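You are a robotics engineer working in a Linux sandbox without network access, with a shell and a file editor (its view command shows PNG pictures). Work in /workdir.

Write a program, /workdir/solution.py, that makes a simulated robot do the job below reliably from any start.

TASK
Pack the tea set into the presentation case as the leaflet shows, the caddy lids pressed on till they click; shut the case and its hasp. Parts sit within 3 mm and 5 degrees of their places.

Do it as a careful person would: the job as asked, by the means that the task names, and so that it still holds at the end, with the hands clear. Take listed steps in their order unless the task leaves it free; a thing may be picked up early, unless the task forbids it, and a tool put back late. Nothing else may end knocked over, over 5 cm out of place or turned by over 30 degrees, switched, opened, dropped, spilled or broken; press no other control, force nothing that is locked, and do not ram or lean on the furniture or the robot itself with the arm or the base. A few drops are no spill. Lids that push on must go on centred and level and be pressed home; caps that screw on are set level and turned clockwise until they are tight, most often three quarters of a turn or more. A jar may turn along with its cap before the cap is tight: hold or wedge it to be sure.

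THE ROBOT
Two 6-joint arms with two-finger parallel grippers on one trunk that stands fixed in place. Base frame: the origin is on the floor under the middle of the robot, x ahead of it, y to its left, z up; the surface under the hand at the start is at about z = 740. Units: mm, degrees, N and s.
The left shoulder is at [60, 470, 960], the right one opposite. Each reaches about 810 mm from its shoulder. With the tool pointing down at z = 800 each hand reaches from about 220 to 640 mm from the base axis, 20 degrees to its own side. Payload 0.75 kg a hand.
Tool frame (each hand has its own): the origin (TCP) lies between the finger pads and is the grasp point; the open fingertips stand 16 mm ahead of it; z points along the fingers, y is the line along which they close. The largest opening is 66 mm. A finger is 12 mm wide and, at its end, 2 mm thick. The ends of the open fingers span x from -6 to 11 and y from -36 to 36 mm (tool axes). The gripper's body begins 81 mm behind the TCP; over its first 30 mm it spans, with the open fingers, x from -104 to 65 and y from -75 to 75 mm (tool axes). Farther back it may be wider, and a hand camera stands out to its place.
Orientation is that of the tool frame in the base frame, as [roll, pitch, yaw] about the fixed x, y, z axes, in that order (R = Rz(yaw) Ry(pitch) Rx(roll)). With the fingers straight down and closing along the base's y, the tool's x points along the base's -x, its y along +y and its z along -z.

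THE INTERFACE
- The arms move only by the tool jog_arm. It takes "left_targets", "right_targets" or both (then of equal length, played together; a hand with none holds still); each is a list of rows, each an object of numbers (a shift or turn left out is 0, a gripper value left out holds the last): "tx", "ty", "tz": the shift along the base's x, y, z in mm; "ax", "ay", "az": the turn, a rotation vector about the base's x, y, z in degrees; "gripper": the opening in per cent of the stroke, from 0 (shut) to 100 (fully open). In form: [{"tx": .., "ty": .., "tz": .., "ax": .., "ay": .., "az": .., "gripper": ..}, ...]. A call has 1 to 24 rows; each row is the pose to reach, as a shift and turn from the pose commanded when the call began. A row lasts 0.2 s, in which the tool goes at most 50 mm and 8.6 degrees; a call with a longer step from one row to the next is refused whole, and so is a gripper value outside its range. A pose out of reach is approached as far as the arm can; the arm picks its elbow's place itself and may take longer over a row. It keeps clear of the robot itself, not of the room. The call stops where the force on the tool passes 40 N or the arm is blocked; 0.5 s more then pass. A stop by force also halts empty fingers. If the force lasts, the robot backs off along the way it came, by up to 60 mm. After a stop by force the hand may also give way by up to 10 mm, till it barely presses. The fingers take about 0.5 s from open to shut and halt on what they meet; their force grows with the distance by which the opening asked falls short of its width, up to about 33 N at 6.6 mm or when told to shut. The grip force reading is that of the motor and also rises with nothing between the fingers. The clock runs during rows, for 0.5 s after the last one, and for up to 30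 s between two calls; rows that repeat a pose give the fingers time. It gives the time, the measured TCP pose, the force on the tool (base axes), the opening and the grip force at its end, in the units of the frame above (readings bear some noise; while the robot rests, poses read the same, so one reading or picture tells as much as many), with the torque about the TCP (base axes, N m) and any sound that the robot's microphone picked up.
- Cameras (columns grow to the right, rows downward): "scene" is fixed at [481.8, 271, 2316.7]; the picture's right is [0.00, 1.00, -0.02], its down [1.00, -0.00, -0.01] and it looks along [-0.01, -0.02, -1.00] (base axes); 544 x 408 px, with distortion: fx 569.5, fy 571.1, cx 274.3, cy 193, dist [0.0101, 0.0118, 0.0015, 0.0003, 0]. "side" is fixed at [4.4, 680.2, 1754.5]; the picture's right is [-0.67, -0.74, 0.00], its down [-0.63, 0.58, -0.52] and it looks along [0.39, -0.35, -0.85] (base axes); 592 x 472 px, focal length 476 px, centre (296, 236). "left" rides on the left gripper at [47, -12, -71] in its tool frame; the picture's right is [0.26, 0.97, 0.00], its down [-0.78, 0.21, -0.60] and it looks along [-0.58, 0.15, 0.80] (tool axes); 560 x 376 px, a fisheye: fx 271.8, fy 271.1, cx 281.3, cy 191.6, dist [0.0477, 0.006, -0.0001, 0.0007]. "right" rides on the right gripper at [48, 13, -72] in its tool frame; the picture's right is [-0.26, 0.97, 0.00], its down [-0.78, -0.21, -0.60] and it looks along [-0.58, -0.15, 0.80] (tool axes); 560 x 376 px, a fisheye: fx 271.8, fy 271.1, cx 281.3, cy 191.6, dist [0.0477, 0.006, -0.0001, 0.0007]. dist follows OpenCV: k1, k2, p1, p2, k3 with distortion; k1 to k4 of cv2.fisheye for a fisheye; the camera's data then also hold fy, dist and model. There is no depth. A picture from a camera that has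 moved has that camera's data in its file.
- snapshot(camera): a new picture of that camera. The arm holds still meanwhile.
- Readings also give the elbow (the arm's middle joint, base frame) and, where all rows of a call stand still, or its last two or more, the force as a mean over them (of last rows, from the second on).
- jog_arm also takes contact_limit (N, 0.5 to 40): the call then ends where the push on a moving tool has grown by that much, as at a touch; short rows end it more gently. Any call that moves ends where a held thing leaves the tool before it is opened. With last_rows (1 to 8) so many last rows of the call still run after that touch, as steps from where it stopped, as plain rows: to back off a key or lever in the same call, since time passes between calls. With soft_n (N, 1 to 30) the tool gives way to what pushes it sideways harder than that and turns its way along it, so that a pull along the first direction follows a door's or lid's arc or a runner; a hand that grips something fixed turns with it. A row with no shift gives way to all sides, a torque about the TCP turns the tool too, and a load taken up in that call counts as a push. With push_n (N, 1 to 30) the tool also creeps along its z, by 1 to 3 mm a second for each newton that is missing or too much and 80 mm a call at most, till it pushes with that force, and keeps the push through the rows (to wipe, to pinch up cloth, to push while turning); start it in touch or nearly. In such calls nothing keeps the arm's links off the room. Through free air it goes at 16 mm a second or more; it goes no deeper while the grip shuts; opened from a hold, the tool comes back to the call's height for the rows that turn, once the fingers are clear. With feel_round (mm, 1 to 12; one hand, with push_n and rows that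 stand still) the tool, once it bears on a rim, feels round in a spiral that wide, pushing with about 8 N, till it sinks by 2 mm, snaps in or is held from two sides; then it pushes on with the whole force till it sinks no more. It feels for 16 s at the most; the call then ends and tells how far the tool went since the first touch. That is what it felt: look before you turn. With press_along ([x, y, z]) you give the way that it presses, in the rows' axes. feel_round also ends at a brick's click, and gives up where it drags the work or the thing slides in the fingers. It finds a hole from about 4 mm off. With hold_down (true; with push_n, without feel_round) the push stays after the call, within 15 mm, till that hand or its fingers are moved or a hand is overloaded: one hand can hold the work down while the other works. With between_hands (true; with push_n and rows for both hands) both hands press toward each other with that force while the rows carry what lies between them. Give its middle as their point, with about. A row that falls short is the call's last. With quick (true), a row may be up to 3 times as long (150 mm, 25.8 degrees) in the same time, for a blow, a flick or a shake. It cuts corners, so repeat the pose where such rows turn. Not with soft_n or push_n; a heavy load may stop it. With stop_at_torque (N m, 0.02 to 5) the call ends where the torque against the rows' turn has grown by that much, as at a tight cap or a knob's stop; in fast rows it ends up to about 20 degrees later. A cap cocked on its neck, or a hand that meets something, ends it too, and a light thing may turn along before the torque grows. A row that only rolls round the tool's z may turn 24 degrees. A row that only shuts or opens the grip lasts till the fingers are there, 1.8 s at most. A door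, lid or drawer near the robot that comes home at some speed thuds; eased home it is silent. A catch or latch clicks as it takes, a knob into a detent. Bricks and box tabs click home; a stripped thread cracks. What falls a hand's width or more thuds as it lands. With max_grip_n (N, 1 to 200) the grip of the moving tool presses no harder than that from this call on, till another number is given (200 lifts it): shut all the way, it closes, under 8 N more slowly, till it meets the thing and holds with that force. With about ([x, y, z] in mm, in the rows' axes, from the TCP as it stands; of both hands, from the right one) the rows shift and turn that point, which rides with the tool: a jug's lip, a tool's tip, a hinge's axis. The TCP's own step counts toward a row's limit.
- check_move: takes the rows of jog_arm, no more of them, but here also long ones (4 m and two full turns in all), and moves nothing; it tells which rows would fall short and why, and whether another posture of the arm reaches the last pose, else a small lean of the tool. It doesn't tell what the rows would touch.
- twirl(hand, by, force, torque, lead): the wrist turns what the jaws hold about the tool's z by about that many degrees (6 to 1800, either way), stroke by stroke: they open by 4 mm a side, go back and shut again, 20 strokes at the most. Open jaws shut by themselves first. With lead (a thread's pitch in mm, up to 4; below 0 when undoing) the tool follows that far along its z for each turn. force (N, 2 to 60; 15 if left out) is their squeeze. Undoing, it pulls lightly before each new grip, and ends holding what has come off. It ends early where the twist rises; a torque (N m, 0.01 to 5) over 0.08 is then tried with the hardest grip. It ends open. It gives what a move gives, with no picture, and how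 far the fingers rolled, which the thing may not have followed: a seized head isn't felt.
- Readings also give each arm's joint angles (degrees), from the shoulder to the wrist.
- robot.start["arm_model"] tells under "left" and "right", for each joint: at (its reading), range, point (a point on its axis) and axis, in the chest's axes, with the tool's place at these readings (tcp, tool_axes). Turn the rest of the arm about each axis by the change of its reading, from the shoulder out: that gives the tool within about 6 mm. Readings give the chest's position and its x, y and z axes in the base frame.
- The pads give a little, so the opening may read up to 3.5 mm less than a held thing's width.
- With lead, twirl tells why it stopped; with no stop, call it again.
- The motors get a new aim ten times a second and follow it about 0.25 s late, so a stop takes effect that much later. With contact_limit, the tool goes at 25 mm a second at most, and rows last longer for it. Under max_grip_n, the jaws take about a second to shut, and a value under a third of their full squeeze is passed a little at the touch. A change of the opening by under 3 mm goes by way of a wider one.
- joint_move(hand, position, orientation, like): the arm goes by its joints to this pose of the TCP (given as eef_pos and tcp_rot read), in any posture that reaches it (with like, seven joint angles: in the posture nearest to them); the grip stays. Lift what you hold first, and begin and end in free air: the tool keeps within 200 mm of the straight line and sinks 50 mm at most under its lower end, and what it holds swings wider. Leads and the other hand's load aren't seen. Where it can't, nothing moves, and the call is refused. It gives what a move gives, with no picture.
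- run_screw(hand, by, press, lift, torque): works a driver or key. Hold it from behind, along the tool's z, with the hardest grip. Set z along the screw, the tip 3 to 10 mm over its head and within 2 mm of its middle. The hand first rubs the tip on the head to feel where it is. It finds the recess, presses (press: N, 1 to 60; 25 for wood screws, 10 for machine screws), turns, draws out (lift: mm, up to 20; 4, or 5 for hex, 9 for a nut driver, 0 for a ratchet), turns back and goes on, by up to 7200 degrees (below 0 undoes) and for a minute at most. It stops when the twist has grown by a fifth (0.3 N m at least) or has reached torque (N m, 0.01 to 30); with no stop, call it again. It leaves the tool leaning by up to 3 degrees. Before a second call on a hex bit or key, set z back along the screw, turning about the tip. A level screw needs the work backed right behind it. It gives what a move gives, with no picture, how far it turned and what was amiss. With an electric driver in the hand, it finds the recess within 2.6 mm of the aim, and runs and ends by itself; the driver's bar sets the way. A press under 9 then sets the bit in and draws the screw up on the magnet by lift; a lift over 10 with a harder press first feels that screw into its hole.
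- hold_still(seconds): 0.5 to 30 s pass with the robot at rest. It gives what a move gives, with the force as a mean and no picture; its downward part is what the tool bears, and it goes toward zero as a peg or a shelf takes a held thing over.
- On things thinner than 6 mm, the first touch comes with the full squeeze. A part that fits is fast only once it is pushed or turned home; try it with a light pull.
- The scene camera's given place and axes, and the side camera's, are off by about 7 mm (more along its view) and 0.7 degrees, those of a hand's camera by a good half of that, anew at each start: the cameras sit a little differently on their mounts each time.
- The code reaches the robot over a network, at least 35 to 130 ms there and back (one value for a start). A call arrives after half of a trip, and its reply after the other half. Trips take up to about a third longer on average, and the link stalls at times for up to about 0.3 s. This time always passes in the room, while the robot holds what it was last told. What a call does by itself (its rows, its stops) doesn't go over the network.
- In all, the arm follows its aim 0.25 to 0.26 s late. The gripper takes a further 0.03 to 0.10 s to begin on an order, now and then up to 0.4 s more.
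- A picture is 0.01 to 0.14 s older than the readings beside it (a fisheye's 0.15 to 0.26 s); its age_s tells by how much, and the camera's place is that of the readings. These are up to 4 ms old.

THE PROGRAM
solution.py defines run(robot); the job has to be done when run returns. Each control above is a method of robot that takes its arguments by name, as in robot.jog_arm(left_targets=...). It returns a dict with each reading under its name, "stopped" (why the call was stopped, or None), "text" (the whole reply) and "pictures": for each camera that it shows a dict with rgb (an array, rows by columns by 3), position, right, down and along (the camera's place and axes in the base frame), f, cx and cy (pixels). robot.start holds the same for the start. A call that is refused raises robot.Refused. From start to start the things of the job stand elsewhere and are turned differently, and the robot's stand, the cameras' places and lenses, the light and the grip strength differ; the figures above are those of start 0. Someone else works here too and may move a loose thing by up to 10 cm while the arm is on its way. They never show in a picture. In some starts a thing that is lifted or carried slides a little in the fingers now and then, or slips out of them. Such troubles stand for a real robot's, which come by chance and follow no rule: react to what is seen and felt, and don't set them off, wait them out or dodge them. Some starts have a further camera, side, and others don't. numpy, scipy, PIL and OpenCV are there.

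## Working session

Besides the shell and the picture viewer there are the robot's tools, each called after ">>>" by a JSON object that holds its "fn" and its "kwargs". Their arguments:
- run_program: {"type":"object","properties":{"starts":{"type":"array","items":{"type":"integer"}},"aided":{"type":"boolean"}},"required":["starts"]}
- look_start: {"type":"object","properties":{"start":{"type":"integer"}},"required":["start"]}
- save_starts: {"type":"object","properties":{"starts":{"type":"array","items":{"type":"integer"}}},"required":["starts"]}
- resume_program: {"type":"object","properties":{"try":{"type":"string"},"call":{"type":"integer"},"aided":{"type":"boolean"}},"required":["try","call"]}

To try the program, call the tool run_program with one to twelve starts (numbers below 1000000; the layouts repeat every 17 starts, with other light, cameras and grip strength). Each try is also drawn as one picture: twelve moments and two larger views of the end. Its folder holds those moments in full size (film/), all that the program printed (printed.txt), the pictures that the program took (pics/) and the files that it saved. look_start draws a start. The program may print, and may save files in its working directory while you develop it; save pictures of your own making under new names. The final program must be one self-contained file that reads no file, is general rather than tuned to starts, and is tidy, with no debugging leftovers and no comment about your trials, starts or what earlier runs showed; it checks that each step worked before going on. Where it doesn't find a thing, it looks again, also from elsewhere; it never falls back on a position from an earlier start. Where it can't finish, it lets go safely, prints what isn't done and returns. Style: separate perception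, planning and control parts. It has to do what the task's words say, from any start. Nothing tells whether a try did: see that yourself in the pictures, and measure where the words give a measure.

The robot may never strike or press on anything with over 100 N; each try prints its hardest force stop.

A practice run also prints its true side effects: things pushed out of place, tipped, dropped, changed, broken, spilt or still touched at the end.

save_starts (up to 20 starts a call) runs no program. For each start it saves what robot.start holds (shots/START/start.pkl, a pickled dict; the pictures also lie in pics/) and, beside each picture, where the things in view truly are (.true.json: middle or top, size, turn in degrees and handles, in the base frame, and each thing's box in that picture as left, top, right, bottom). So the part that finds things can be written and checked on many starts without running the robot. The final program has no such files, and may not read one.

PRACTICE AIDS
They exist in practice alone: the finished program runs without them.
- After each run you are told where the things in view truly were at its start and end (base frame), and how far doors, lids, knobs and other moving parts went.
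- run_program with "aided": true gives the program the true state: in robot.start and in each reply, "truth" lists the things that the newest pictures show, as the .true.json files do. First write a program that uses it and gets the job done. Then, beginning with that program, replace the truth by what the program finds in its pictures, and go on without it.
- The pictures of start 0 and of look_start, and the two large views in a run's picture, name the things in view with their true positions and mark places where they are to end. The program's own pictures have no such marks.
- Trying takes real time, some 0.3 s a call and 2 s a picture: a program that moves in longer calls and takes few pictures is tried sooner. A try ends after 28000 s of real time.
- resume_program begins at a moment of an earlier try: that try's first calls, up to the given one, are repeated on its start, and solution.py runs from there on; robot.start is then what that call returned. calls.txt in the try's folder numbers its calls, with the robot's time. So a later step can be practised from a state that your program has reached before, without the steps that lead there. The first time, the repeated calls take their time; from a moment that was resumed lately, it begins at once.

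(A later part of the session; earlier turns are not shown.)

```bash
cd /workdir && cat src/k_plan.py src/l_grasp.py src/l_places.py
```

```text
# ======================================================================
# Planning: room for the arm, routes and viewpoints
# ======================================================================

FULL_GAP = 66.0
FAR = 40.0


class Trouble(Exception):
    """A step did not work out."""


class Lost(Trouble):
    """A part is no longer where it was thought to be."""

    def __init__(self, part, how):
        super().__init__('the %s %s' % (part.shape.name, how))
        self.part = part


def between(a, b, shift_step, turn_step):
    """Poses on the straight way from a to b, without a."""
    d = difference(b, a)
    count = max(1, math.ceil(max(norm(d[:3]) / shift_step, norm(d[3:]) / turn_step)))
    return [moved(a, d * i / count) for i in range(1, count + 1)]


def room_of(points, radii, solids):
    """For each row of balls, the least distance to the solids, up to FAR."""
    room = np.full(points.shape[:-1], FAR)
    radii = np.broadcast_to(radii, room.shape)
    reach = FAR + radii.max()
    low, high = points.min(1) - reach, points.max(1) + reach
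    for solid in solids:
        near = np.flatnonzero(np.all((low < solid.high) & (high > solid.low), 1))
        if len(near):
            room[near] = np.minimum(room[near], solid.distance(apply(solid.to_own, points[near])) - radii[near])
    return room.min(1)


def arm_room(linkage, poses, balls, solids):
    """The room that the arm, and the balls that ride with its tool, have at each pose; far below 0 out of reach."""
    poses = np.reshape(poses, (-1, 4, 4))
    angles, spare = linkage.solve(poses)
    room = np.full(len(poses), -1000.0)
    within = spare > 0
    if within.any():
        elbow, wrist = linkage.frames(angles[within])[:2]
        links = elbow[:, None] + np.linspace(0, 0.85, 6)[:, None] * (wrist - elbow)[:, None]
        hand = balls[:, :3] @ np.swapaxes(poses[within, :3, :3], 1, 2) + poses[within, None, :3, 3]
        room[within] = np.minimum(room_of(links, 45.0, solids), room_of(hand, balls[:, 3], solids))
    return room


def swing(linkage, a, b):
    """Poses from a to b, without a, as the joints turn evenly."""
    begin, end = linkage.solve(np.array([a, b]))[0]
    count = max(1, math.ceil(max(norm(a[:3, 3] - b[:3, 3]) / 25.0, np.abs(end - begin).max() / 6.0)))
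    return list(linkage.tool(np.linspace(begin, end, count + 1)[1:]))


def raised(linkage, T, level, pull):
    """The pose lifted to the level and drawn toward the shoulder, by more where it would be out of reach."""
    inward = -bearing(linkage.azimuth(T[:3, 3]))
    for more in range(0, 200, 15):
        via = shifted(T, UP * max(level - T[2, 3], 0.0) + inward * (pull + more))
        if linkage.solve(via)[1] > 0.5:
            return via
    return T


def plan_route(linkage, start, goal, balls, solids, margin=12.0):
    """The lowest way between two poses that keeps the margin, or as much of it as its ends allow; or None."""
    end_room = arm_room(linkage, [start, goal], balls, solids)
    if end_room[1] < -100:
        return None
    end_room[0] = max(end_room[0], -100)
    lowest = min(start[2, 3], goal[2, 3])
    options = [(lift, pulls) for lift in (0, 20, 45, 70, 100, 140, 190, 250, 310)
               for pulls in ((0, 0), (70, 70), (0, 110), (110, 0), (160, 160))]
    for lift, pulls in sorted(options, key=lambda option: option[0] + 0.6 * sum(option[1])):
        first, second = (raised(linkage, T, lowest + lift, pull) if lift or pull else T
                         for T, pull in zip((start, goal), pulls))
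        legs = [between(start, first, 15.0, 6.0), swing(linkage, first, second), between(second, goal, 15.0, 6.0)]
        poses = np.array([T for leg in legs for T in leg])
        from_ends = np.array([np.linalg.norm(poses[:, :3, 3] - T[:3, 3], axis=1) for T in (start, goal)])
        needed = np.minimum(margin, np.min(end_room[:, None] + 0.15 * from_ends, 0) - 1.0)
        room = arm_room(linkage, poses, balls, solids)
        if end_room[0] <= -100:
            room[from_ends[0] < 20.0] = FAR
        if np.all(room > np.maximum(needed, -50.0)):
            return [first] * (2 if first is not start else 0) + legs[1] + [second, goal] * (second is not goal)
    return None


def sight_quality(world, blank, cameras, points):
    """How well each camera pose shows each point (0 to 1); blank is a view that tells which pixels are hidden."""
    eyes = cameras[:, :3, 3]
    offsets = points - eyes[:, None]
    distance = np.linalg.norm(offsets, axis=-1)
    free = sample(blank.inset, blank.lens.project(offsets @ cameras[:, :3, :3]), 0.0)
    quality = np.clip(free * distance / blank.lens.f[0] / 35.0, 0, 1) * np.clip(330.0 / distance, 0, 1) ** 2
    quality *= np.clip((-offsets[..., 2] / distance - 0.5) / 0.2, 0, 1)
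    return quality * ~world.behind_case(eyes, points)


def viewpoints(linkage):
    """Poses of the tool from which its camera looks down at the table."""
    poses = [pose(linkage.shoulder * vec(1, 1, 0) + distance * bearing(azimuth) + height * UP,
                  tool_axes(azimuth, lean, roll))
             for distance, lean in ((240, -8), (310, 0), (380, 0), (450, 0), (520, 5), (590, 15))
             for azimuth in range(-75, 76, 10) for height in (930.0, 1000.0) for roll in (0, -55, 55)]
    return np.array([T for T in poses if T[0, 3] > 220])


def close_viewpoints(linkage, spot):
    """Poses of the tool from which its camera has a close view of the spot."""
    return np.array([pose(spot, tool_axes(linkage.azimuth(spot) + skew, lean)) @ pose(vec(25.0, 0.0, -110.0))
                     for skew in range(-120, 121, 30) for lean in (0, 20, 40, 55)])

# ======================================================================
# Planning: grasps, and the legs by which a part gets to its place
# ======================================================================

HOVER, OPEN_PLAY, RELEASE_PLAY = 62.0, 14.0, 7.0
RISKY = 4.0


def opening(shape, play):
    return min(shape.width + play, FULL_GAP)


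def ring_grasps(shape, leans):
    """The tool's poses in the part's frame, by lean and by azimuth; the fingers close across the part's axis."""
    height, depth = shape.grip
    pad = pose(-vec(PAD_X, 0.0, depth))
    return np.array([[pose([x, 0.0, height], tool_axes(azimuth, lean)) @ pad for x, azimuth in shape.holds] for lean in leans])


def lean_of(poses):
    return np.degrees(np.arccos(np.clip(-poses[..., 2, 2], -1, 1)))


def backed_off(poses, distance):
    """The poses drawn back along their axes; those that lean much are righted on the way, to keep the wrist bent."""
    righting = np.maximum(lean_of(poses) - 42.0, 0.0)[..., None] * min(distance / HOVER, 1.0)
    turns = small_poses(np.concatenate([0 * poses[..., :3, 2], unit(np.cross(UP, poses[..., :3, 2])) * righting], -1))
    righted = turns @ poses
    righted[..., :3, 3] = poses[..., :3, 3] - distance * righted[..., :3, 2]
    return righted


def facing(shape, T, linkage):
    """The same pose, but a round part is turned about its axis to face the way it leans, or away from the shoulder."""
    if not shape.round:
        return T
    way = -UP if 0.98 > abs(T[2, 2]) else bearing(linkage.azimuth(T[:3, 3]))
    return T @ pose(R=turn_z(heading(way @ T[:3, :3])))


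def pose_risks(linkage, poses, gap, ground, others, dip):
    """How risky each pose is for taking or leaving a part, coming along the tool's axis; inf where it will not do.

    The fingers may reach so far (dip) into the ground.
    """
    shape, poses = poses.shape[:-2], poses.reshape(-1, 4, 4)
    angles, spare = linkage.solve(poses)
    lean = lean_of(poses)
    keep = np.flatnonzero((spare > 1.0) & (lean < 63.0))
    balls = hand_balls(gap)
    tips = balls[:, 2] > 10.0
    depth, room = np.zeros(len(poses)), np.full(len(poses), FAR)
    depth[keep] = np.minimum(arm_room(linkage, poses[keep], balls[tips], ground), 0.0)
    keep = keep[depth[keep] > -dip]
    for distance, solids, where in ((dip, ground, ~tips), (0.0, others, slice(None)), (18.0, others, slice(None)),
                                    (40.0, others, slice(None)), (HOVER, ground + others, slice(None))):
        if len(keep):
            clear = arm_room(linkage, backed_off(poses[keep], distance), balls[where], solids)
            room[keep] = np.minimum(room[keep], clear + 8.0 * (solids is ground))
            keep = keep[clear > (0.0 if solids is ground else 1.5)]
    merits = (np.minimum(room, 12.0) + 1.5 * depth - 0.12 * lean - 0.002 * lean ** 2 + 0.25 * np.minimum(spare, 22.0)
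              - 0.012 * np.abs(angles[:, 5]))
    risks = np.full(len(poses), np.inf)
    risks[keep] = np.exp(-merits[keep] / 6.0)
    return risks.reshape(shape)


class Target:
    """Where a part is to be set down: on the ground, or at its place in the case."""

    def __init__(self, T, place=None):
        self.T, self.place = T, place
        self.entry = place.entry if place else 0.0

    def poses(self, shape, linkage):
        """The target's pose, in each of the turns about the upright that will do."""
        turns = [0.0, 180.0] if shape is SCOOP else [0.0]
        if shape.round and self.T[2, 2] > 0.5:
            turns = np.arange(0, 360, 15.0) + linkage.azimuth(self.T[:3, 3]) - heading(self.T[:3, 0])
        return np.array([turned_about(self.T, self.T[:3, 3], turn_z(angle)) for angle in turns])


class Leg:
    """One carry: the arm, its grasp, and where the part is set down."""

    def __init__(self, risk, arm, grasp, target):
        self.risk, self.arm, self.grasp, self.target = risk, arm, grasp, target


def safest(legs):
    return min((leg for leg in legs if leg), key=lambda leg: leg.risk, default=None)


class LegPlanner:
    """Finds carries for one part among the others."""

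    def __init__(self, rig, part, but=(), case=None):
        """The parts in but are left out, and the case may be taken to stand at another pose."""
        world = rig.world
        self.rig, self.world, self.part, self.shape = rig, world, part, part.shape
        self.ground = world.grounds(case)
        self.obstacles = world.furniture() + world.case_solids(case)[1:] + world.part_solids([part, *but])
        self.others = {arm: self.obstacles + [rig.parked_hand(rig.other(arm))] for arm in rig.arms}
        self.leans = np.arange(-100, 101, 10) if part.tilt > 35 else np.r_[-55:-44:5, -40:41:10, 45:56:5]
        self.grasps = ring_grasps(self.shape, self.leans)
        self.known = {}

    def can_take(self):
        return any(self.pick_risks(arm, self.part.T).min() < RISKY for arm in self.rig.arms)

    def pick_risks(self, arm, T):
        key = arm, T.tobytes()
            poses = facing(self.shape, T, arm.linkage) @ self.grasps
            self.known[key] = pose_risks(arm.linkage, poses, opening(self.shape, OPEN_PLAY), self.ground, self.others[arm], 1.0)

    def place_risks(self, arm, target, grasps):
        """Risks and poses of the tool, for each of the target's turns and each grasp."""
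        poses = target.poses(self.shape, arm.linkage)[:, None] @ grasps
        others = [solid for solid in self.others[arm] if solid.distance(apply(solid.to_own, target.T[:3, 3])) > 1.0]
        return pose_risks(arm.linkage, poses, opening(self.shape, RELEASE_PLAY), self.ground, others, 5.0), poses

    def arrival_risks(self, arm, target):
        """For each grasp, the risk of the best way to set the part down."""
        key = arm, target
            alike = self.shape.round and target.T[2, 2] > 0.999
            grasps = self.grasps[:, :1] if alike else self.grasps
            risks = self.place_risks(arm, target, grasps.reshape(-1, 4, 4))[0].min(0).reshape(grasps.shape[:2])
            self.known[key] = risks * (2.0 if target.place else 1.0)

    def leg(self, T, target):
        """The best single carry from the pose T to the target, or None."""
        legs = []
        for arm in self.rig.arms:
            if max(arm.linkage.distance(T[:3, 3]), arm.linkage.distance(target.T[:3, 3])) < 775.0:
                risks = self.pick_risks(arm, T)
                if np.isfinite(risks).any():
                    risks = risks + self.arrival_risks(arm, target) + 0.002 * np.abs(self.leans)[:, None] * (T[2, 2] > 0.8)
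                if np.isfinite(risks).any():
                    grasp = facing(self.shape, T, arm.linkage) @ self.grasps[np.unravel_index(risks.argmin(), risks.shape)]
                    legs.append(Leg(risks.min() + 0.04 * self.rig.is_parked(arm), arm, inverse(T) @ grasp, target))
        return safest(legs)

    def free_spots(self, cost, count, keep_out=None):
        """Level spots with room around them, the cheapest first and some way apart."""
        world, radius = self.world, min(self.shape.span, 28.0)
        points = world.middle + np.stack(np.meshgrid(np.arange(-176, 260, 8.0), np.arange(-520, 520, 12.0), [0.0]), -1).reshape(-1, 3)
        points[:, 2] = world.ground(points)
        ring = Edges.circle(np.zeros(3), radius + 4.0, ANY_CHANGE, 8).point
        around = points[:, None] + ring
        level = np.all(world.ground(around) == points[:, 2:], 1) & world.in_work_area(around).all(1)
        points = points[level & ~world.over_case(points)]
        column = points[:, None] + UP * vec(6, 20, 40, 70)[:, None]
        room = room_of(column, radius, self.obstacles + world.case_solids())
        costs = cost(points) - 2.0 * np.minimum(room, 30.0)
        costs[room < 8.0] = np.inf
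        if keep_out is not None:
            costs[keep_out(points, self.shape.span)] = np.inf
        spots = []
        while len(spots) < count and np.isfinite(costs.min()):
            spots.append(points[costs.argmin()])
            costs[np.linalg.norm(points - spots[-1], axis=1) < 55.0] = np.inf
        return spots

    def rests(self, spot, tilt, azimuth):
        """Targets on the ground at the spot, with the part tilted by so much, in the turns that differ."""
        turns = [0.0] if self.shape.round and tilt < 45 else np.arange(0, 180 if self.shape is SCOOP else 360, 45.0)
        for yaw in turns:
            T = pose(spot, turn_z(azimuth + yaw) @ turn([0.0, tilt, 0.0]))
            if tilt > 45:
                T = shifted(T, (spot - apply(T, self.shape.middle)) * vec(1, 1, 0))
            T = self.world.dropped(self.shape, T)
            points = apply(T, np.vstack(self.shape.hulls))
            low = points[points[:, 2] < spot[2] + 12.0]
            if (np.all(self.world.ground(low) == spot[2]) and self.world.in_work_area(low - vec(8, 0, 0)).all()
                    and room_of(points[None], 0.0, self.obstacles + self.world.case_solids())[0] > 5.0):
                yield Target(T)

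    def by_way_of(self, relay, target):
        """The first of two legs, with the risk of both."""
        second = self.leg(relay.T, target)
        first = second and self.leg(self.part.T, relay)
        return first and Leg(first.risk + second.risk + 0.25, first.arm, first.grasp, relay)

    def nearest_linkage(self, T):
        return min((arm.linkage for arm in self.rig.arms), key=lambda linkage: linkage.distance(T[:3, 3]))

    def plan(self, target):
        """The first leg of the best way to the target, straight there or by way of a free spot; or None."""
        best = self.leg(self.part.T, target)
        ends = [self.nearest_linkage(T).shoulder for T in (self.part.T, target.T)]

        def stretch(points):
            return np.max([np.abs(np.linalg.norm((points - end)[:, :2], axis=1) - 400.0) for end in ends], 0)

        if not best or best.risk > 0.9:
            for number, spot in enumerate(self.free_spots(stretch, 6)):
                best = safest([best] + [self.by_way_of(relay, target) for relay in self.rests(spot, 0.0, 0.0)])
                if best and best.risk < 1.0 + number:
                    break
        return best or self.fetch()

    def way_down(self, arm):
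        """A free spot on which the arm can set down the part as it holds it."""
        here, grasp = self.part.T[:3, 3], inverse(arm.hold)[None]
        spots = self.free_spots(lambda points: np.linalg.norm(points - here, axis=1), 8)
        for tilt in (0.0, 18.0, 63.0, 90.0):
            for spot in spots:
                for rest in self.rests(spot, tilt, arm.linkage.azimuth(spot)):
                    if self.place_risks(arm, rest, grasp)[0].min() < 3.0:
                        return rest
        raise Trouble('no spot is found to set down the %s' % self.shape.name)

    def fetch(self, keep_out=None):
        """A leg that takes the part to where its arm works best, upright if that can be, else lying handily; or None."""
        T, linkage = self.part.T, self.nearest_linkage(self.part.T)
        spots = self.free_spots(lambda points: np.abs(np.linalg.norm((points - linkage.shoulder)[:, :2], axis=1) - 420.0)
                                + 0.2 * np.linalg.norm(points - T[:3, 3], axis=1), 5, keep_out)
        tipped = [18.0] + [tilt for tilt in self.shape.tilts if tilt % 180] if self.part.tilt > 35 else []
        for tilt in [0.0] + tipped:
            best = None
            for spot in spots:
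                righted = Target(self.world.dropped(self.shape, pose(spot, turn([0.0, 18.0, 0.0]))))
                best = safest([best] + [self.by_way_of(rest, righted) if tilt > 45 else self.leg(T, rest)
                                        for rest in self.rests(spot, tilt, linkage.azimuth(spot))])
                if best and best.risk < 0.5:
                    break
            if best:
                return best
        return None


def plan_leg(rig, parts, target):
    """One of the parts with its next leg toward the target; or a neighbour that hinders it, with a leg out of the way."""
    plans = []
    for part in sorted(parts, key=lambda part: norm(part.middle - target.T[:3, 3])):
        leg = LegPlanner(rig, part).plan(target)
        if leg and leg.risk < RISKY:
            return part, leg
        plans += [(part, leg)] if leg else []
    for part in parts:
        if not LegPlanner(rig, part).can_take():
            near = [other for other in rig.world.parts if not other.place and 0.0 < norm(other.middle - part.middle) < 160.0]
            near.sort(key=lambda other: norm(other.middle - part.middle))
            for but in [[other] for other in near] + [near[:count] for count in range(2, len(near) + 1)]:
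                leg = LegPlanner(rig, part, but).can_take() and LegPlanner(rig, but[0]).fetch(
                    lambda points, radius: np.linalg.norm(points - part.middle, axis=1) < 150.0)
                if leg:
                    return but[0], leg
    if not plans:
        raise Trouble('no way is found to take the %s' % parts[0].shape.name)
    return min(plans, key=lambda plan: plan[1].risk)

# ======================================================================
# Planning: the places of the parts, in the leaflet's order
# ======================================================================

class Place:
    """Where a part belongs: over a well, its foot at a height, having passed a rim at another (case's frame)."""

    def __init__(self, name, shape, well, foot, rim, base=None):
        self.name, self.shape, self.base = name, shape, base
        self.T = pose([*WELLS[well][:2], foot] if well else [0.0, np.mean(SCOOP_SLOT), foot])
        self.entry = rim - foot


def in_well(name, shape):
    return Place(name, shape, name, INSERT_TOP - WELLS[name][3], INSERT_TOP)


def on_top(name, shape, base, entry):
    rim = base.T[2, 3] + base.shape.height
    return Place(name, shape, base.name, rim - entry, rim, base)


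def leaflet_places():
    teapot, pitcher = in_well('teapot', TEAPOT), in_well('pitcher', PITCHER)
    infuser = on_top('infuser', INFUSER, teapot, 31.0)
    pot_lid = Place('teapot lid', POT_LID, 'teapot', infuser.T[2, 3] + INFUSER.height - 7.0,
                    infuser.T[2, 3] + INFUSER.height, infuser)
    caddies = [in_well('red caddy', RED_CADDY), in_well('green caddy', GREEN_CADDY)]
    saucers = [in_well('saucer %d' % number, SAUCER) for number in (1, 2, 3, 4)]
    return ([teapot, pitcher, infuser, on_top('sieve', SIEVE, pitcher, 8.0), pot_lid] + caddies
            + [on_top(shape.name, shape, caddy, 12.5) for shape, caddy in zip((RED_LID, GREEN_LID), caddies)] + saucers
            + [on_top('cup' + saucer.name[-2:], CUP, saucer, 9.0) for saucer in saucers]
            + [Place('scoop', SCOOP, None, INSERT_TOP - SCOOP_SLOT_DEPTH, INSERT_TOP)])


PLACES = leaflet_places()
```

```bash
cd /workdir && cat src/e_shapes.py src/j_eyes.py src/h_eyes.py
```

```text
# ======================================================================
# Shapes: the case, the boards and the hand
# ======================================================================

TABLE_Z, TABLE_NEAR = 740.0, 210.0  # the table's height; how far its near edge lies before the middle of the boards
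BOARD_HALF, BOARD_THICK = vec(165.0, 130.0), 8.0

# The case's frame lies on the table under its middle: x from the teapot to the caddies, y toward the hinge.
CASE_HALF, CASE_INNER, CASE_TOP, INSERT_TOP = vec(163.0, 103.0), vec(155.8, 95.8), 44.0, 39.8
WELLS = {'teapot': (-89.0, 51.8, 31.6, 31.0), 'pitcher': (12.2, 51.8, 27.5, 28.0),
         'red caddy': (73.2, 51.8, 22.2, 28.0), 'green caddy': (125.3, 51.8, 22.2, 28.0),
         'saucer 1': (-111.0, -25.3, 29.4, 8.0), 'saucer 2': (-37.0, -25.3, 29.4, 8.0),
         'saucer 3': (37.0, -25.3, 29.4, 8.0), 'saucer 4': (111.0, -25.3, 29.4, 8.0)}
TEAPOT_SLOT, TEAPOT_SLOT_HALF = (-149.0, -33.0), 8.3
SCOOP_SLOT_HALF, SCOOP_SLOT, SCOOP_SLOT_DEPTH = 56.4, (-92.0, -63.0), 6.0
HINGE, LID_OPEN, LID_DEPTH, LID_HOLLOW = vec(0.0, 106.0, 45.0), 100.0, 45.0, 35.0
HASP_HINGE, HASP_LENGTH, HASP_HALF = vec(0.0, -105.5, 61.5), 40.0, 13.0


def box_points(low, high, steps=1):
    """Corners of a box, with further points along its edges."""
    t = np.linspace(0, 1, steps + 1)
    grid = np.stack(np.meshgrid(t, t, t, indexing='ij'), -1).reshape(-1, 3)
    return low + grid[np.sum((grid == 0) | (grid == 1), 1) >= 2] * (np.asarray(high) - low)


def box_distance(points, low, high):
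    d = np.maximum(low - points, points - high)
    return np.linalg.norm(np.maximum(d, 0.0), axis=-1) + np.minimum(d.max(-1), 0.0)


def crosses_box(T, box, eyes, points, margin=0.0):
    """For each eye and point, whether the line between them runs through the box."""
    a, b = apply(inverse(T), eyes)[..., None, :], apply(inverse(T), points)
    d = b - a + 1e-9
    first, second = (box[0] - margin - a) / d, (box[1] + margin - a) / d
    enter, leave = np.minimum(first, second).max(-1), np.maximum(first, second).min(-1)
    return (enter < leave) & (leave > 0) & (enter < 1)


CASE_BOX = (vec(-CASE_HALF[0], -CASE_HALF[1], 0.0), vec(*CASE_HALF, CASE_TOP))
LID_BOX = (vec(-CASE_HALF[0], -CASE_HALF[1], CASE_TOP), vec(*CASE_HALF, CASE_TOP + LID_DEPTH))
HASP_PLATE = HASP_HINGE + np.array([(x, y, 0.0) for x, y in (
    (-HASP_HALF, 2.0), (HASP_HALF, 2.0), (HASP_HALF, -HASP_LENGTH), (-HASP_HALF, -HASP_LENGTH))])
HASP_BOX = (HASP_HINGE - vec(HASP_HALF, HASP_LENGTH, 5.0), HASP_HINGE + vec(HASP_HALF, 0.0, 3.0))


def case_distance(points):
    hollow = box_distance(points, vec(*-CASE_INNER, INSERT_TOP), vec(*CASE_INNER, 200.0))
    return np.maximum(box_distance(points, *CASE_BOX), -hollow)


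def lid_distance(points):
    hollow = box_distance(points, vec(*-CASE_INNER, -200.0), vec(*CASE_INNER, CASE_TOP + LID_HOLLOW))
    return np.minimum(np.maximum(box_distance(points, *LID_BOX), -hollow), box_distance(points, *HASP_BOX))


def board_distance(points):
    return box_distance(points, vec(*-BOARD_HALF, -20.0), vec(*BOARD_HALF, BOARD_THICK))


def lid_pose(angle):
    """Takes points of the shut lid, in the case's frame, to their places with the lid open by that angle."""
    return turned_about(pose(), HINGE, turn([-angle, 0.0, 0.0]))


def hasp_pose(lid_angle, angle):
    """The same for points of the hasp, which sticks out at an angle of 0 and is shut at 90."""
    return lid_pose(lid_angle) @ turned_about(pose(), HASP_HINGE, turn([angle, 0.0, 0.0]))


def case_outline(eye):
    """The edges of the case's lower half that show from the eye."""
    pieces = []

    def line(a, b, outward, change, count):
        pieces.append(Edges.line(a, b, outward, change, count))

    for axis in (0, 1):
        for sign in (1, -1):
            n = np.eye(3)[axis] * sign
            half = np.eye(3)[1 - axis] * (CASE_INNER[1 - axis] - 6)
            inner, outer = n * CASE_INNER[axis], n * CASE_HALF[axis]
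            lining = inner + UP * (INSERT_TOP if eye @ n < CASE_INNER[axis] else CASE_TOP)
            line(lining - half, lining + half, n, -YELLOWER, 24)
            if axis == 0 or sign < 0:
                outline = outer + UP * (CASE_TOP if eye @ n < CASE_HALF[axis] else 0.0)
                line(outline - half, outline + half, n, -BLUER, 24)
    for name, (x, y, radius, depth) in WELLS.items():
        centre = vec(x, y, INSERT_TOP)
        rim = Edges.circle(centre, radius, BRIGHTER, 28)
        whole = (np.abs(rim.outward[:, 1]) > 0.35) | (name != 'teapot')
        facing = np.sum((eye - rim.point) * rim.outward, 1) < 0
        pieces.append(rim[whole & (facing | (depth > 12))])
    y = WELLS['teapot'][1]
    for x, inward in zip(TEAPOT_SLOT, (1, -1)):
        line(vec(x, y - 5, INSERT_TOP), vec(x, y + 5, INSERT_TOP), vec(-inward, 0, 0), BRIGHTER, 3)
        for sign in (1, -1):
            a = vec(x + 2 * inward, y + sign * TEAPOT_SLOT_HALF, INSERT_TOP)
            line(a, a + vec(20 * inward, 0, 0), vec(0, sign, 0), BRIGHTER, 4)
    return Edges.join(pieces)


def slab_outline(eye, half_size, height, change):
    pieces = []
    for axis in (0, 1):
        for sign in (1, -1):
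            n = np.eye(3)[axis] * sign
            half = np.eye(3)[1 - axis] * (half_size[1 - axis] - 4)
            middle = n * half_size[axis] + UP * (height if eye @ n < half_size[axis] else 0.0)
            pieces.append(Edges.line(middle - half, middle + half, n, change, 30))
    return Edges.join(pieces)


def shut_case_outline(eye):
    return slab_outline(eye, CASE_HALF, CASE_TOP + LID_DEPTH, -BLUER)


def board_outline(eye):
    return slab_outline(eye, BOARD_HALF, BOARD_THICK, -YELLOWER)


# Corners of a finger as its camera sees it, in tool axes, with y counted outward from the pad's face.
FINGER_FAR_TIP, FINGER_NEAR_TIP, FINGER_OUTER_TIP = vec(-1.2, 0.05, 15.9), vec(6.1, 0.1, 15.9), vec(8.6, 2.35, 15.9)
FINGER_FAR_ROOT, FINGER_OUTER_ROOT = vec(-19.3, 5.0, -35.0), vec(14.8, 15.0, -14.0)
FINGER_SILHOUETTE = np.array([FINGER_FAR_TIP, FINGER_NEAR_TIP, FINGER_OUTER_TIP, (16.0, 17.5, -20.0),
                              (16.0, 34.0, -24.0), (20.0, 42.0, -36.0), (20.0, 60.0, -70.0),
                              (0.0, 60.0, -110.0), (-40.0, 0.0, -110.0), (-30.0, 2.0, -62.0), FINGER_FAR_ROOT])

# Sections of a finger (z, least and most x, inner and outer y), and boxes of the hand's body.
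FINGER_SECTIONS = np.array([(16, -1.2, 8.6, 0, 2.4), (8, -4.5, 10, 0.3, 5), (0, -7.5, 11, 0.5, 8), (-10, -12, 13.5, 1, 12),
                            (-21, -17.5, 16, 2, 16), (-33, -24, 19, 3, 20), (-46, -31, 22, 4, 25), (-64, -23, 17, 4, 25)])
HAND_BOXES = [((-22, -77, -97), (18, 77, -74), 7), ((-120, -24, -138), (-66, 24, -95), 2),
              ((18, -25, -90), (60, 25, -70), 2), ((-45, -25, -135), (12, 25, -97), 1)]
HAND_BOUNDS = (-125, -80, -240), (65, 80, 20)
PAD_X = 3.0


def on_finger(points, sign, gap):
    return points * vec(1, sign, 1) + vec(0, sign * gap / 2, 0)


def finger_outline(gap):
    pieces = []
    for sign in (1, -1):
        for a, b, begin, end, outward, count in (
                (FINGER_FAR_TIP, FINGER_FAR_ROOT, 0.08, 0.9, (-1, -sign, 0), 24),
                (FINGER_FAR_TIP, FINGER_NEAR_TIP, 0.15, 0.85, (0, -sign, 1), 8),
                (FINGER_OUTER_TIP, FINGER_OUTER_ROOT, 0.06, 1.2, (1, sign, 0), 20)):
            a, b = on_finger(a, sign, gap), on_finger(b, sign, gap)
            pieces.append(Edges.line(a + begin * (b - a), a + end * (b - a), outward, BRIGHTER, count))
    return Edges.join(pieces)


def hand_balls(gap):
    """Points on the hand with the room (mm) that each needs."""
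    finger = np.array([(x, y, z, 0.06 * (16 - z)) for z, low, high, inner, outer in FINGER_SECTIONS
                       for x, y in ((low, inner), (high, inner), (low, outer), (high, outer))])
    balls = [np.c_[on_finger(finger[:, :3], sign, gap), finger[:, 3]] for sign in (1, -1)]
    for low, high, steps in HAND_BOXES:
        balls.append([(x, y, z, 7.0) for x in np.linspace(low[0], high[0], 2 + (steps == 2))
                      for y in np.linspace(low[1], high[1], steps + 1) for z in (low[2], high[2])])
    return np.vstack(balls + [[(-8, 0, -150, 48), (0, 0, -200, 48)]])


class Eyes:
    """Takes pictures, and places their cameras by the edges of the case and the boards."""

    def __init__(self, robot, world):
        self.robot, self.world, self.calibration = robot, world, world.calibration
        pictures = robot.start['pictures']
        self.gains = {camera: white_balance(pictures[camera]) for camera in ('scene',) + SIDES}
        self.blank = {side: self._seat(side, pictures[side], robot.start[side + '_finger_gap']) for side in SIDES}

    def _seat(self, side, picture, gap):
        """Finds the camera's place on the hand; gives a view that knows how far each pixel is from being hidden."""
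        calibration = self.calibration
        view = View(picture, calibration.mount(side))
        calibration.seat_camera(side, camera_seat(view, gap))
        calibration.observe(view, lambda x: calibration.mount(side, x),
                            [(lambda eye: finger_outline(gap), lambda x: small_poses(0 * x[..., :6]), view.hidden)], (2, 2))
        free = np.pad(1 - (view.hidden | finger_mask(view, pose(), FULL_GAP)), 1)
        view.inset = cv2.distanceTransform(free, cv2.DIST_L2, 3)[1:-1, 1:-1]
        return view

    def _place(self, name):
        return lambda x: self.calibration.landmark(name, x)

    def _shapes(self, names, hidden):
        return [(lambda eye, name=name: self.world.landmark_outline(name, eye), self._place(name), hidden)
                for name in names]

    def _covered(self, view, margin):
        covered = np.zeros_like(view.hidden)
        for points in self.world.covers():
            paint_hull(covered, view, points)
        return grown(covered, margin) | view.hidden

    def overhead(self, picture=None):
        picture = picture or self.robot.snapshot(camera='scene')['pictures']['scene']
        return View(picture, self.calibration.mount('scene'), self.gains['scene'])

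    def find_landmarks(self):
        """Finds the case and the boards afresh from above; gives the view."""
        view = self.overhead()
        if not self.world.survey_from_above(view):
            raise Trouble('the case or a board is not in sight')
        before = self.world.landmarks()
        self.calibration.observe(view, lambda x: self.calibration.mount('scene', x),
                                 self._shapes(before, self._covered(view, 1)), (4, 3, 2, 2))
        self.world.follow(before)
        return view

    def look(self, arm):
        """A view from the arm's camera; it also tells how the part in the hand sits there."""
        calibration, side = self.calibration, arm.side
        picture = self.robot.snapshot(camera=side)['pictures'][side]
        arm.angles = arm.linkage.solve(camera_pose(picture) @ inverse(calibration.base[side]))[0]
        view = View(picture, arm.pose @ calibration.mount(side), self.gains[side])
        view.side, view.angles = side, arm.angles
        view.hidden |= finger_mask(view, arm.pose, arm.gap)
        gilded = np.zeros_like(view.hidden)
        paint_hull(gilded, view, self.world.case_hulls()[0])
        view.labels[(gilded > 0) & (view.labels == BOARD)] = GREY
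        if arm.load:
            seen = see_in_hand(view, arm.pose, arm.load.shape, arm.hold)
            arm.load.merit = seen.merit
            arm.carry(arm.load, inverse(arm.pose) @ seen.T)
        before = self.world.landmarks()
        self.locate(view)
        if view.astray:
            for name in view.astray:
                calibration.loosen(name, (6.0, 6.0, 2.0))
            self.locate(view)
        self.world.follow(before)
        arm.carry(arm.load, arm.hold)
        return view

    def locate(self, view):
        """Places a hand's view by the landmarks and learns from it, unless they are not where they should be.

        Afterwards view.astray names the landmarks that were not, and view.anchor is the case's pose.
        """
        calibration, world = self.calibration, self.world

        def camera(x):
            return calibration.tool(view.side, view.angles, x) @ calibration.mount(view.side, x)

        view.place(camera(calibration.x))
        covered = self._covered(view, 4)
        names, doubt = [], 0.0
        for name, T in world.landmarks().items():
            points = apply(T, world.landmark_outline(name, apply(inverse(T), view.eye)).point)
            points = points[sample(covered, view.project(points), 1, cv2.INTER_NEAREST) == 0]
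            if len(points) >= 6:
                names.append(name)
                doubt = max(doubt, calibration.doubt(view, camera, self._place(name), points[::4]))
        guesses = [None] if names else []
        if doubt > 12.0:
            guesses = [calibration.explain_turn(camera, view.T[:3, :3] @ rotvec)
                       for rotvec in rough_turns(view, world)] + guesses
        reaches = [reach for reach in (20, 14, 10, 7) if reach < 3 * doubt] + [5, 3, 2, 2]
        view.astray, view.support, before = [], {}, calibration.state()
        for guess in guesses:
            view.support = dict(zip(names, calibration.observe(view, camera, self._shapes(names, covered), reaches, guess)))
            view.astray = [name for name, (agreeing, visible) in view.support.items() if agreeing < 0.5 * visible - 8]
            if not view.astray:
                break
            calibration.restore(before)
            view.place(camera(calibration.x))
        view.anchor = world.case
        height, width = view.hidden.shape
        ground = view.on_level(np.mgrid[1.5:width:4, 1.5:height:4].T, TABLE_Z)
        view.cluttered = grown(cv2.resize(np.uint8(~world.in_work_area(ground)), (width, height)), 3)

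    def relocate(self, view):
        """Places an earlier view anew, by what has been learnt since."""
        before = self.calibration.state()
        self.calibration.forget_slack(view.side, 0.0)
        self.locate(view)
        self.calibration.restore(before)
        view.place(self.world.case @ inverse(view.anchor) @ view.T)

# ======================================================================
# Perception: taking pictures, and keeping the calibration up to date with each
# ======================================================================

def cube_grid(reach, step):
    axis = np.arange(-reach, reach + 1e-6, step)
    return np.stack(np.meshgrid(axis, axis, axis), -1).reshape(-1, 3)


def paint(mask, view, polygon, steps=6):
    corners = np.concatenate([np.linspace(a, b, steps, endpoint=False)
                              for a, b in zip(polygon, np.roll(polygon, -1, 0))])
    cv2.fillPoly(mask, [np.round(np.clip(view.project(corners), -2000, 2000)).astype(np.int32)], 1)


def paint_hull(mask, view, points):
    pixels = view.project(points[apply(view.to_camera, points)[:, 2] > 5.0])
    if len(pixels) > 2:
        cv2.fillConvexPoly(mask, cv2.convexHull(np.round(np.clip(pixels, -2000, 2000)).astype(np.int32)), 1)


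def grown(mask, pixels):
    return cv2.dilate(mask, np.ones((2 * pixels + 1,) * 2, np.uint8))


def finger_mask(view, tool, gap):
    mask = np.zeros_like(view.hidden)
    for sign in (1, -1):
        paint(mask, view, apply(tool, on_finger(FINGER_SILHOUETTE, sign, gap)))
    return grown(mask, 3)


def camera_seat(view, gap):
    """Where a hand's camera sits in the tool's frame, from a view of the fingers that is placed in that frame."""
    shifts = cube_grid(15.0, 1.5)
    edges = finger_outline(gap)[::2]
    brightness = view.image @ np.float32(BRIGHTER)
    pixels, normals = view.project(edges.point + shifts[:, None]), view.trace(edges)[1]
    outer, inner = sample(brightness, pixels + 4 * normals), sample(brightness, pixels - 4 * normals)
    merit = np.mean(np.clip(np.log((outer + 10) / (inner + 10)), -0.5, 0.7) - np.clip(inner - 60, 0, 40) / 60, 1)
    fits = []
    for _ in range(4):
        shift = shifts[merit.argmax()]
        merit[np.linalg.norm(shifts - shift, axis=1) < 4] = -np.inf
        fits.append(refine(lambda eye: finger_outline(gap), [(view, view.hidden)], pose(shift),
                           spread(4, 4, 4, 0.05, 0.05, 0.05), (6, 4, 3, 2), pose()))
    return view.eye - max(fits, key=lambda fit: fit.agreeing).T[:3, 3]


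def rough_turns(view, world):
    """The turns of the camera, about its own axes, that best lay the landmarks on their materials."""
    probes = []
    for name, T in world.landmarks().items():
        edges = world.landmark_outline(name, apply(inverse(T), view.eye))
        sides = [(-10.0, BOARD, True), (10.0, TABLE, True)]
        if name == 'case':
            edges, sides = edges[edges.change[:, 2] > 0.5], [(-8.0, LINING, True), (14.0, LINING, False)]
        probes += [(p, label, there) for offset, label, there in sides
                   for p in apply(T, edges.point + offset * edges.outward)]
    points, labels, there = map(np.array, zip(*probes))
    turns = cube_grid(10.0, 2.0)
    pixels = view.lens.project(apply(view.to_camera, points) @ Rotation.from_rotvec(turns, degrees=True).as_matrix())
    seen = sample(np.where(view.hidden > 0, DARK, view.labels).astype(np.uint8), pixels, DARK, cv2.INTER_NEAREST)
    votes = np.sum(np.where((seen == labels) == there, 1.0, -1.0) * among(seen, (TABLE, BOARD, LINING, NAVY)), 1)
    for _ in range(4):
        best = turns[votes.argmax()]
        votes[np.linalg.norm(turns - best, axis=1) < 3.0] = -np.inf
        yield best
```

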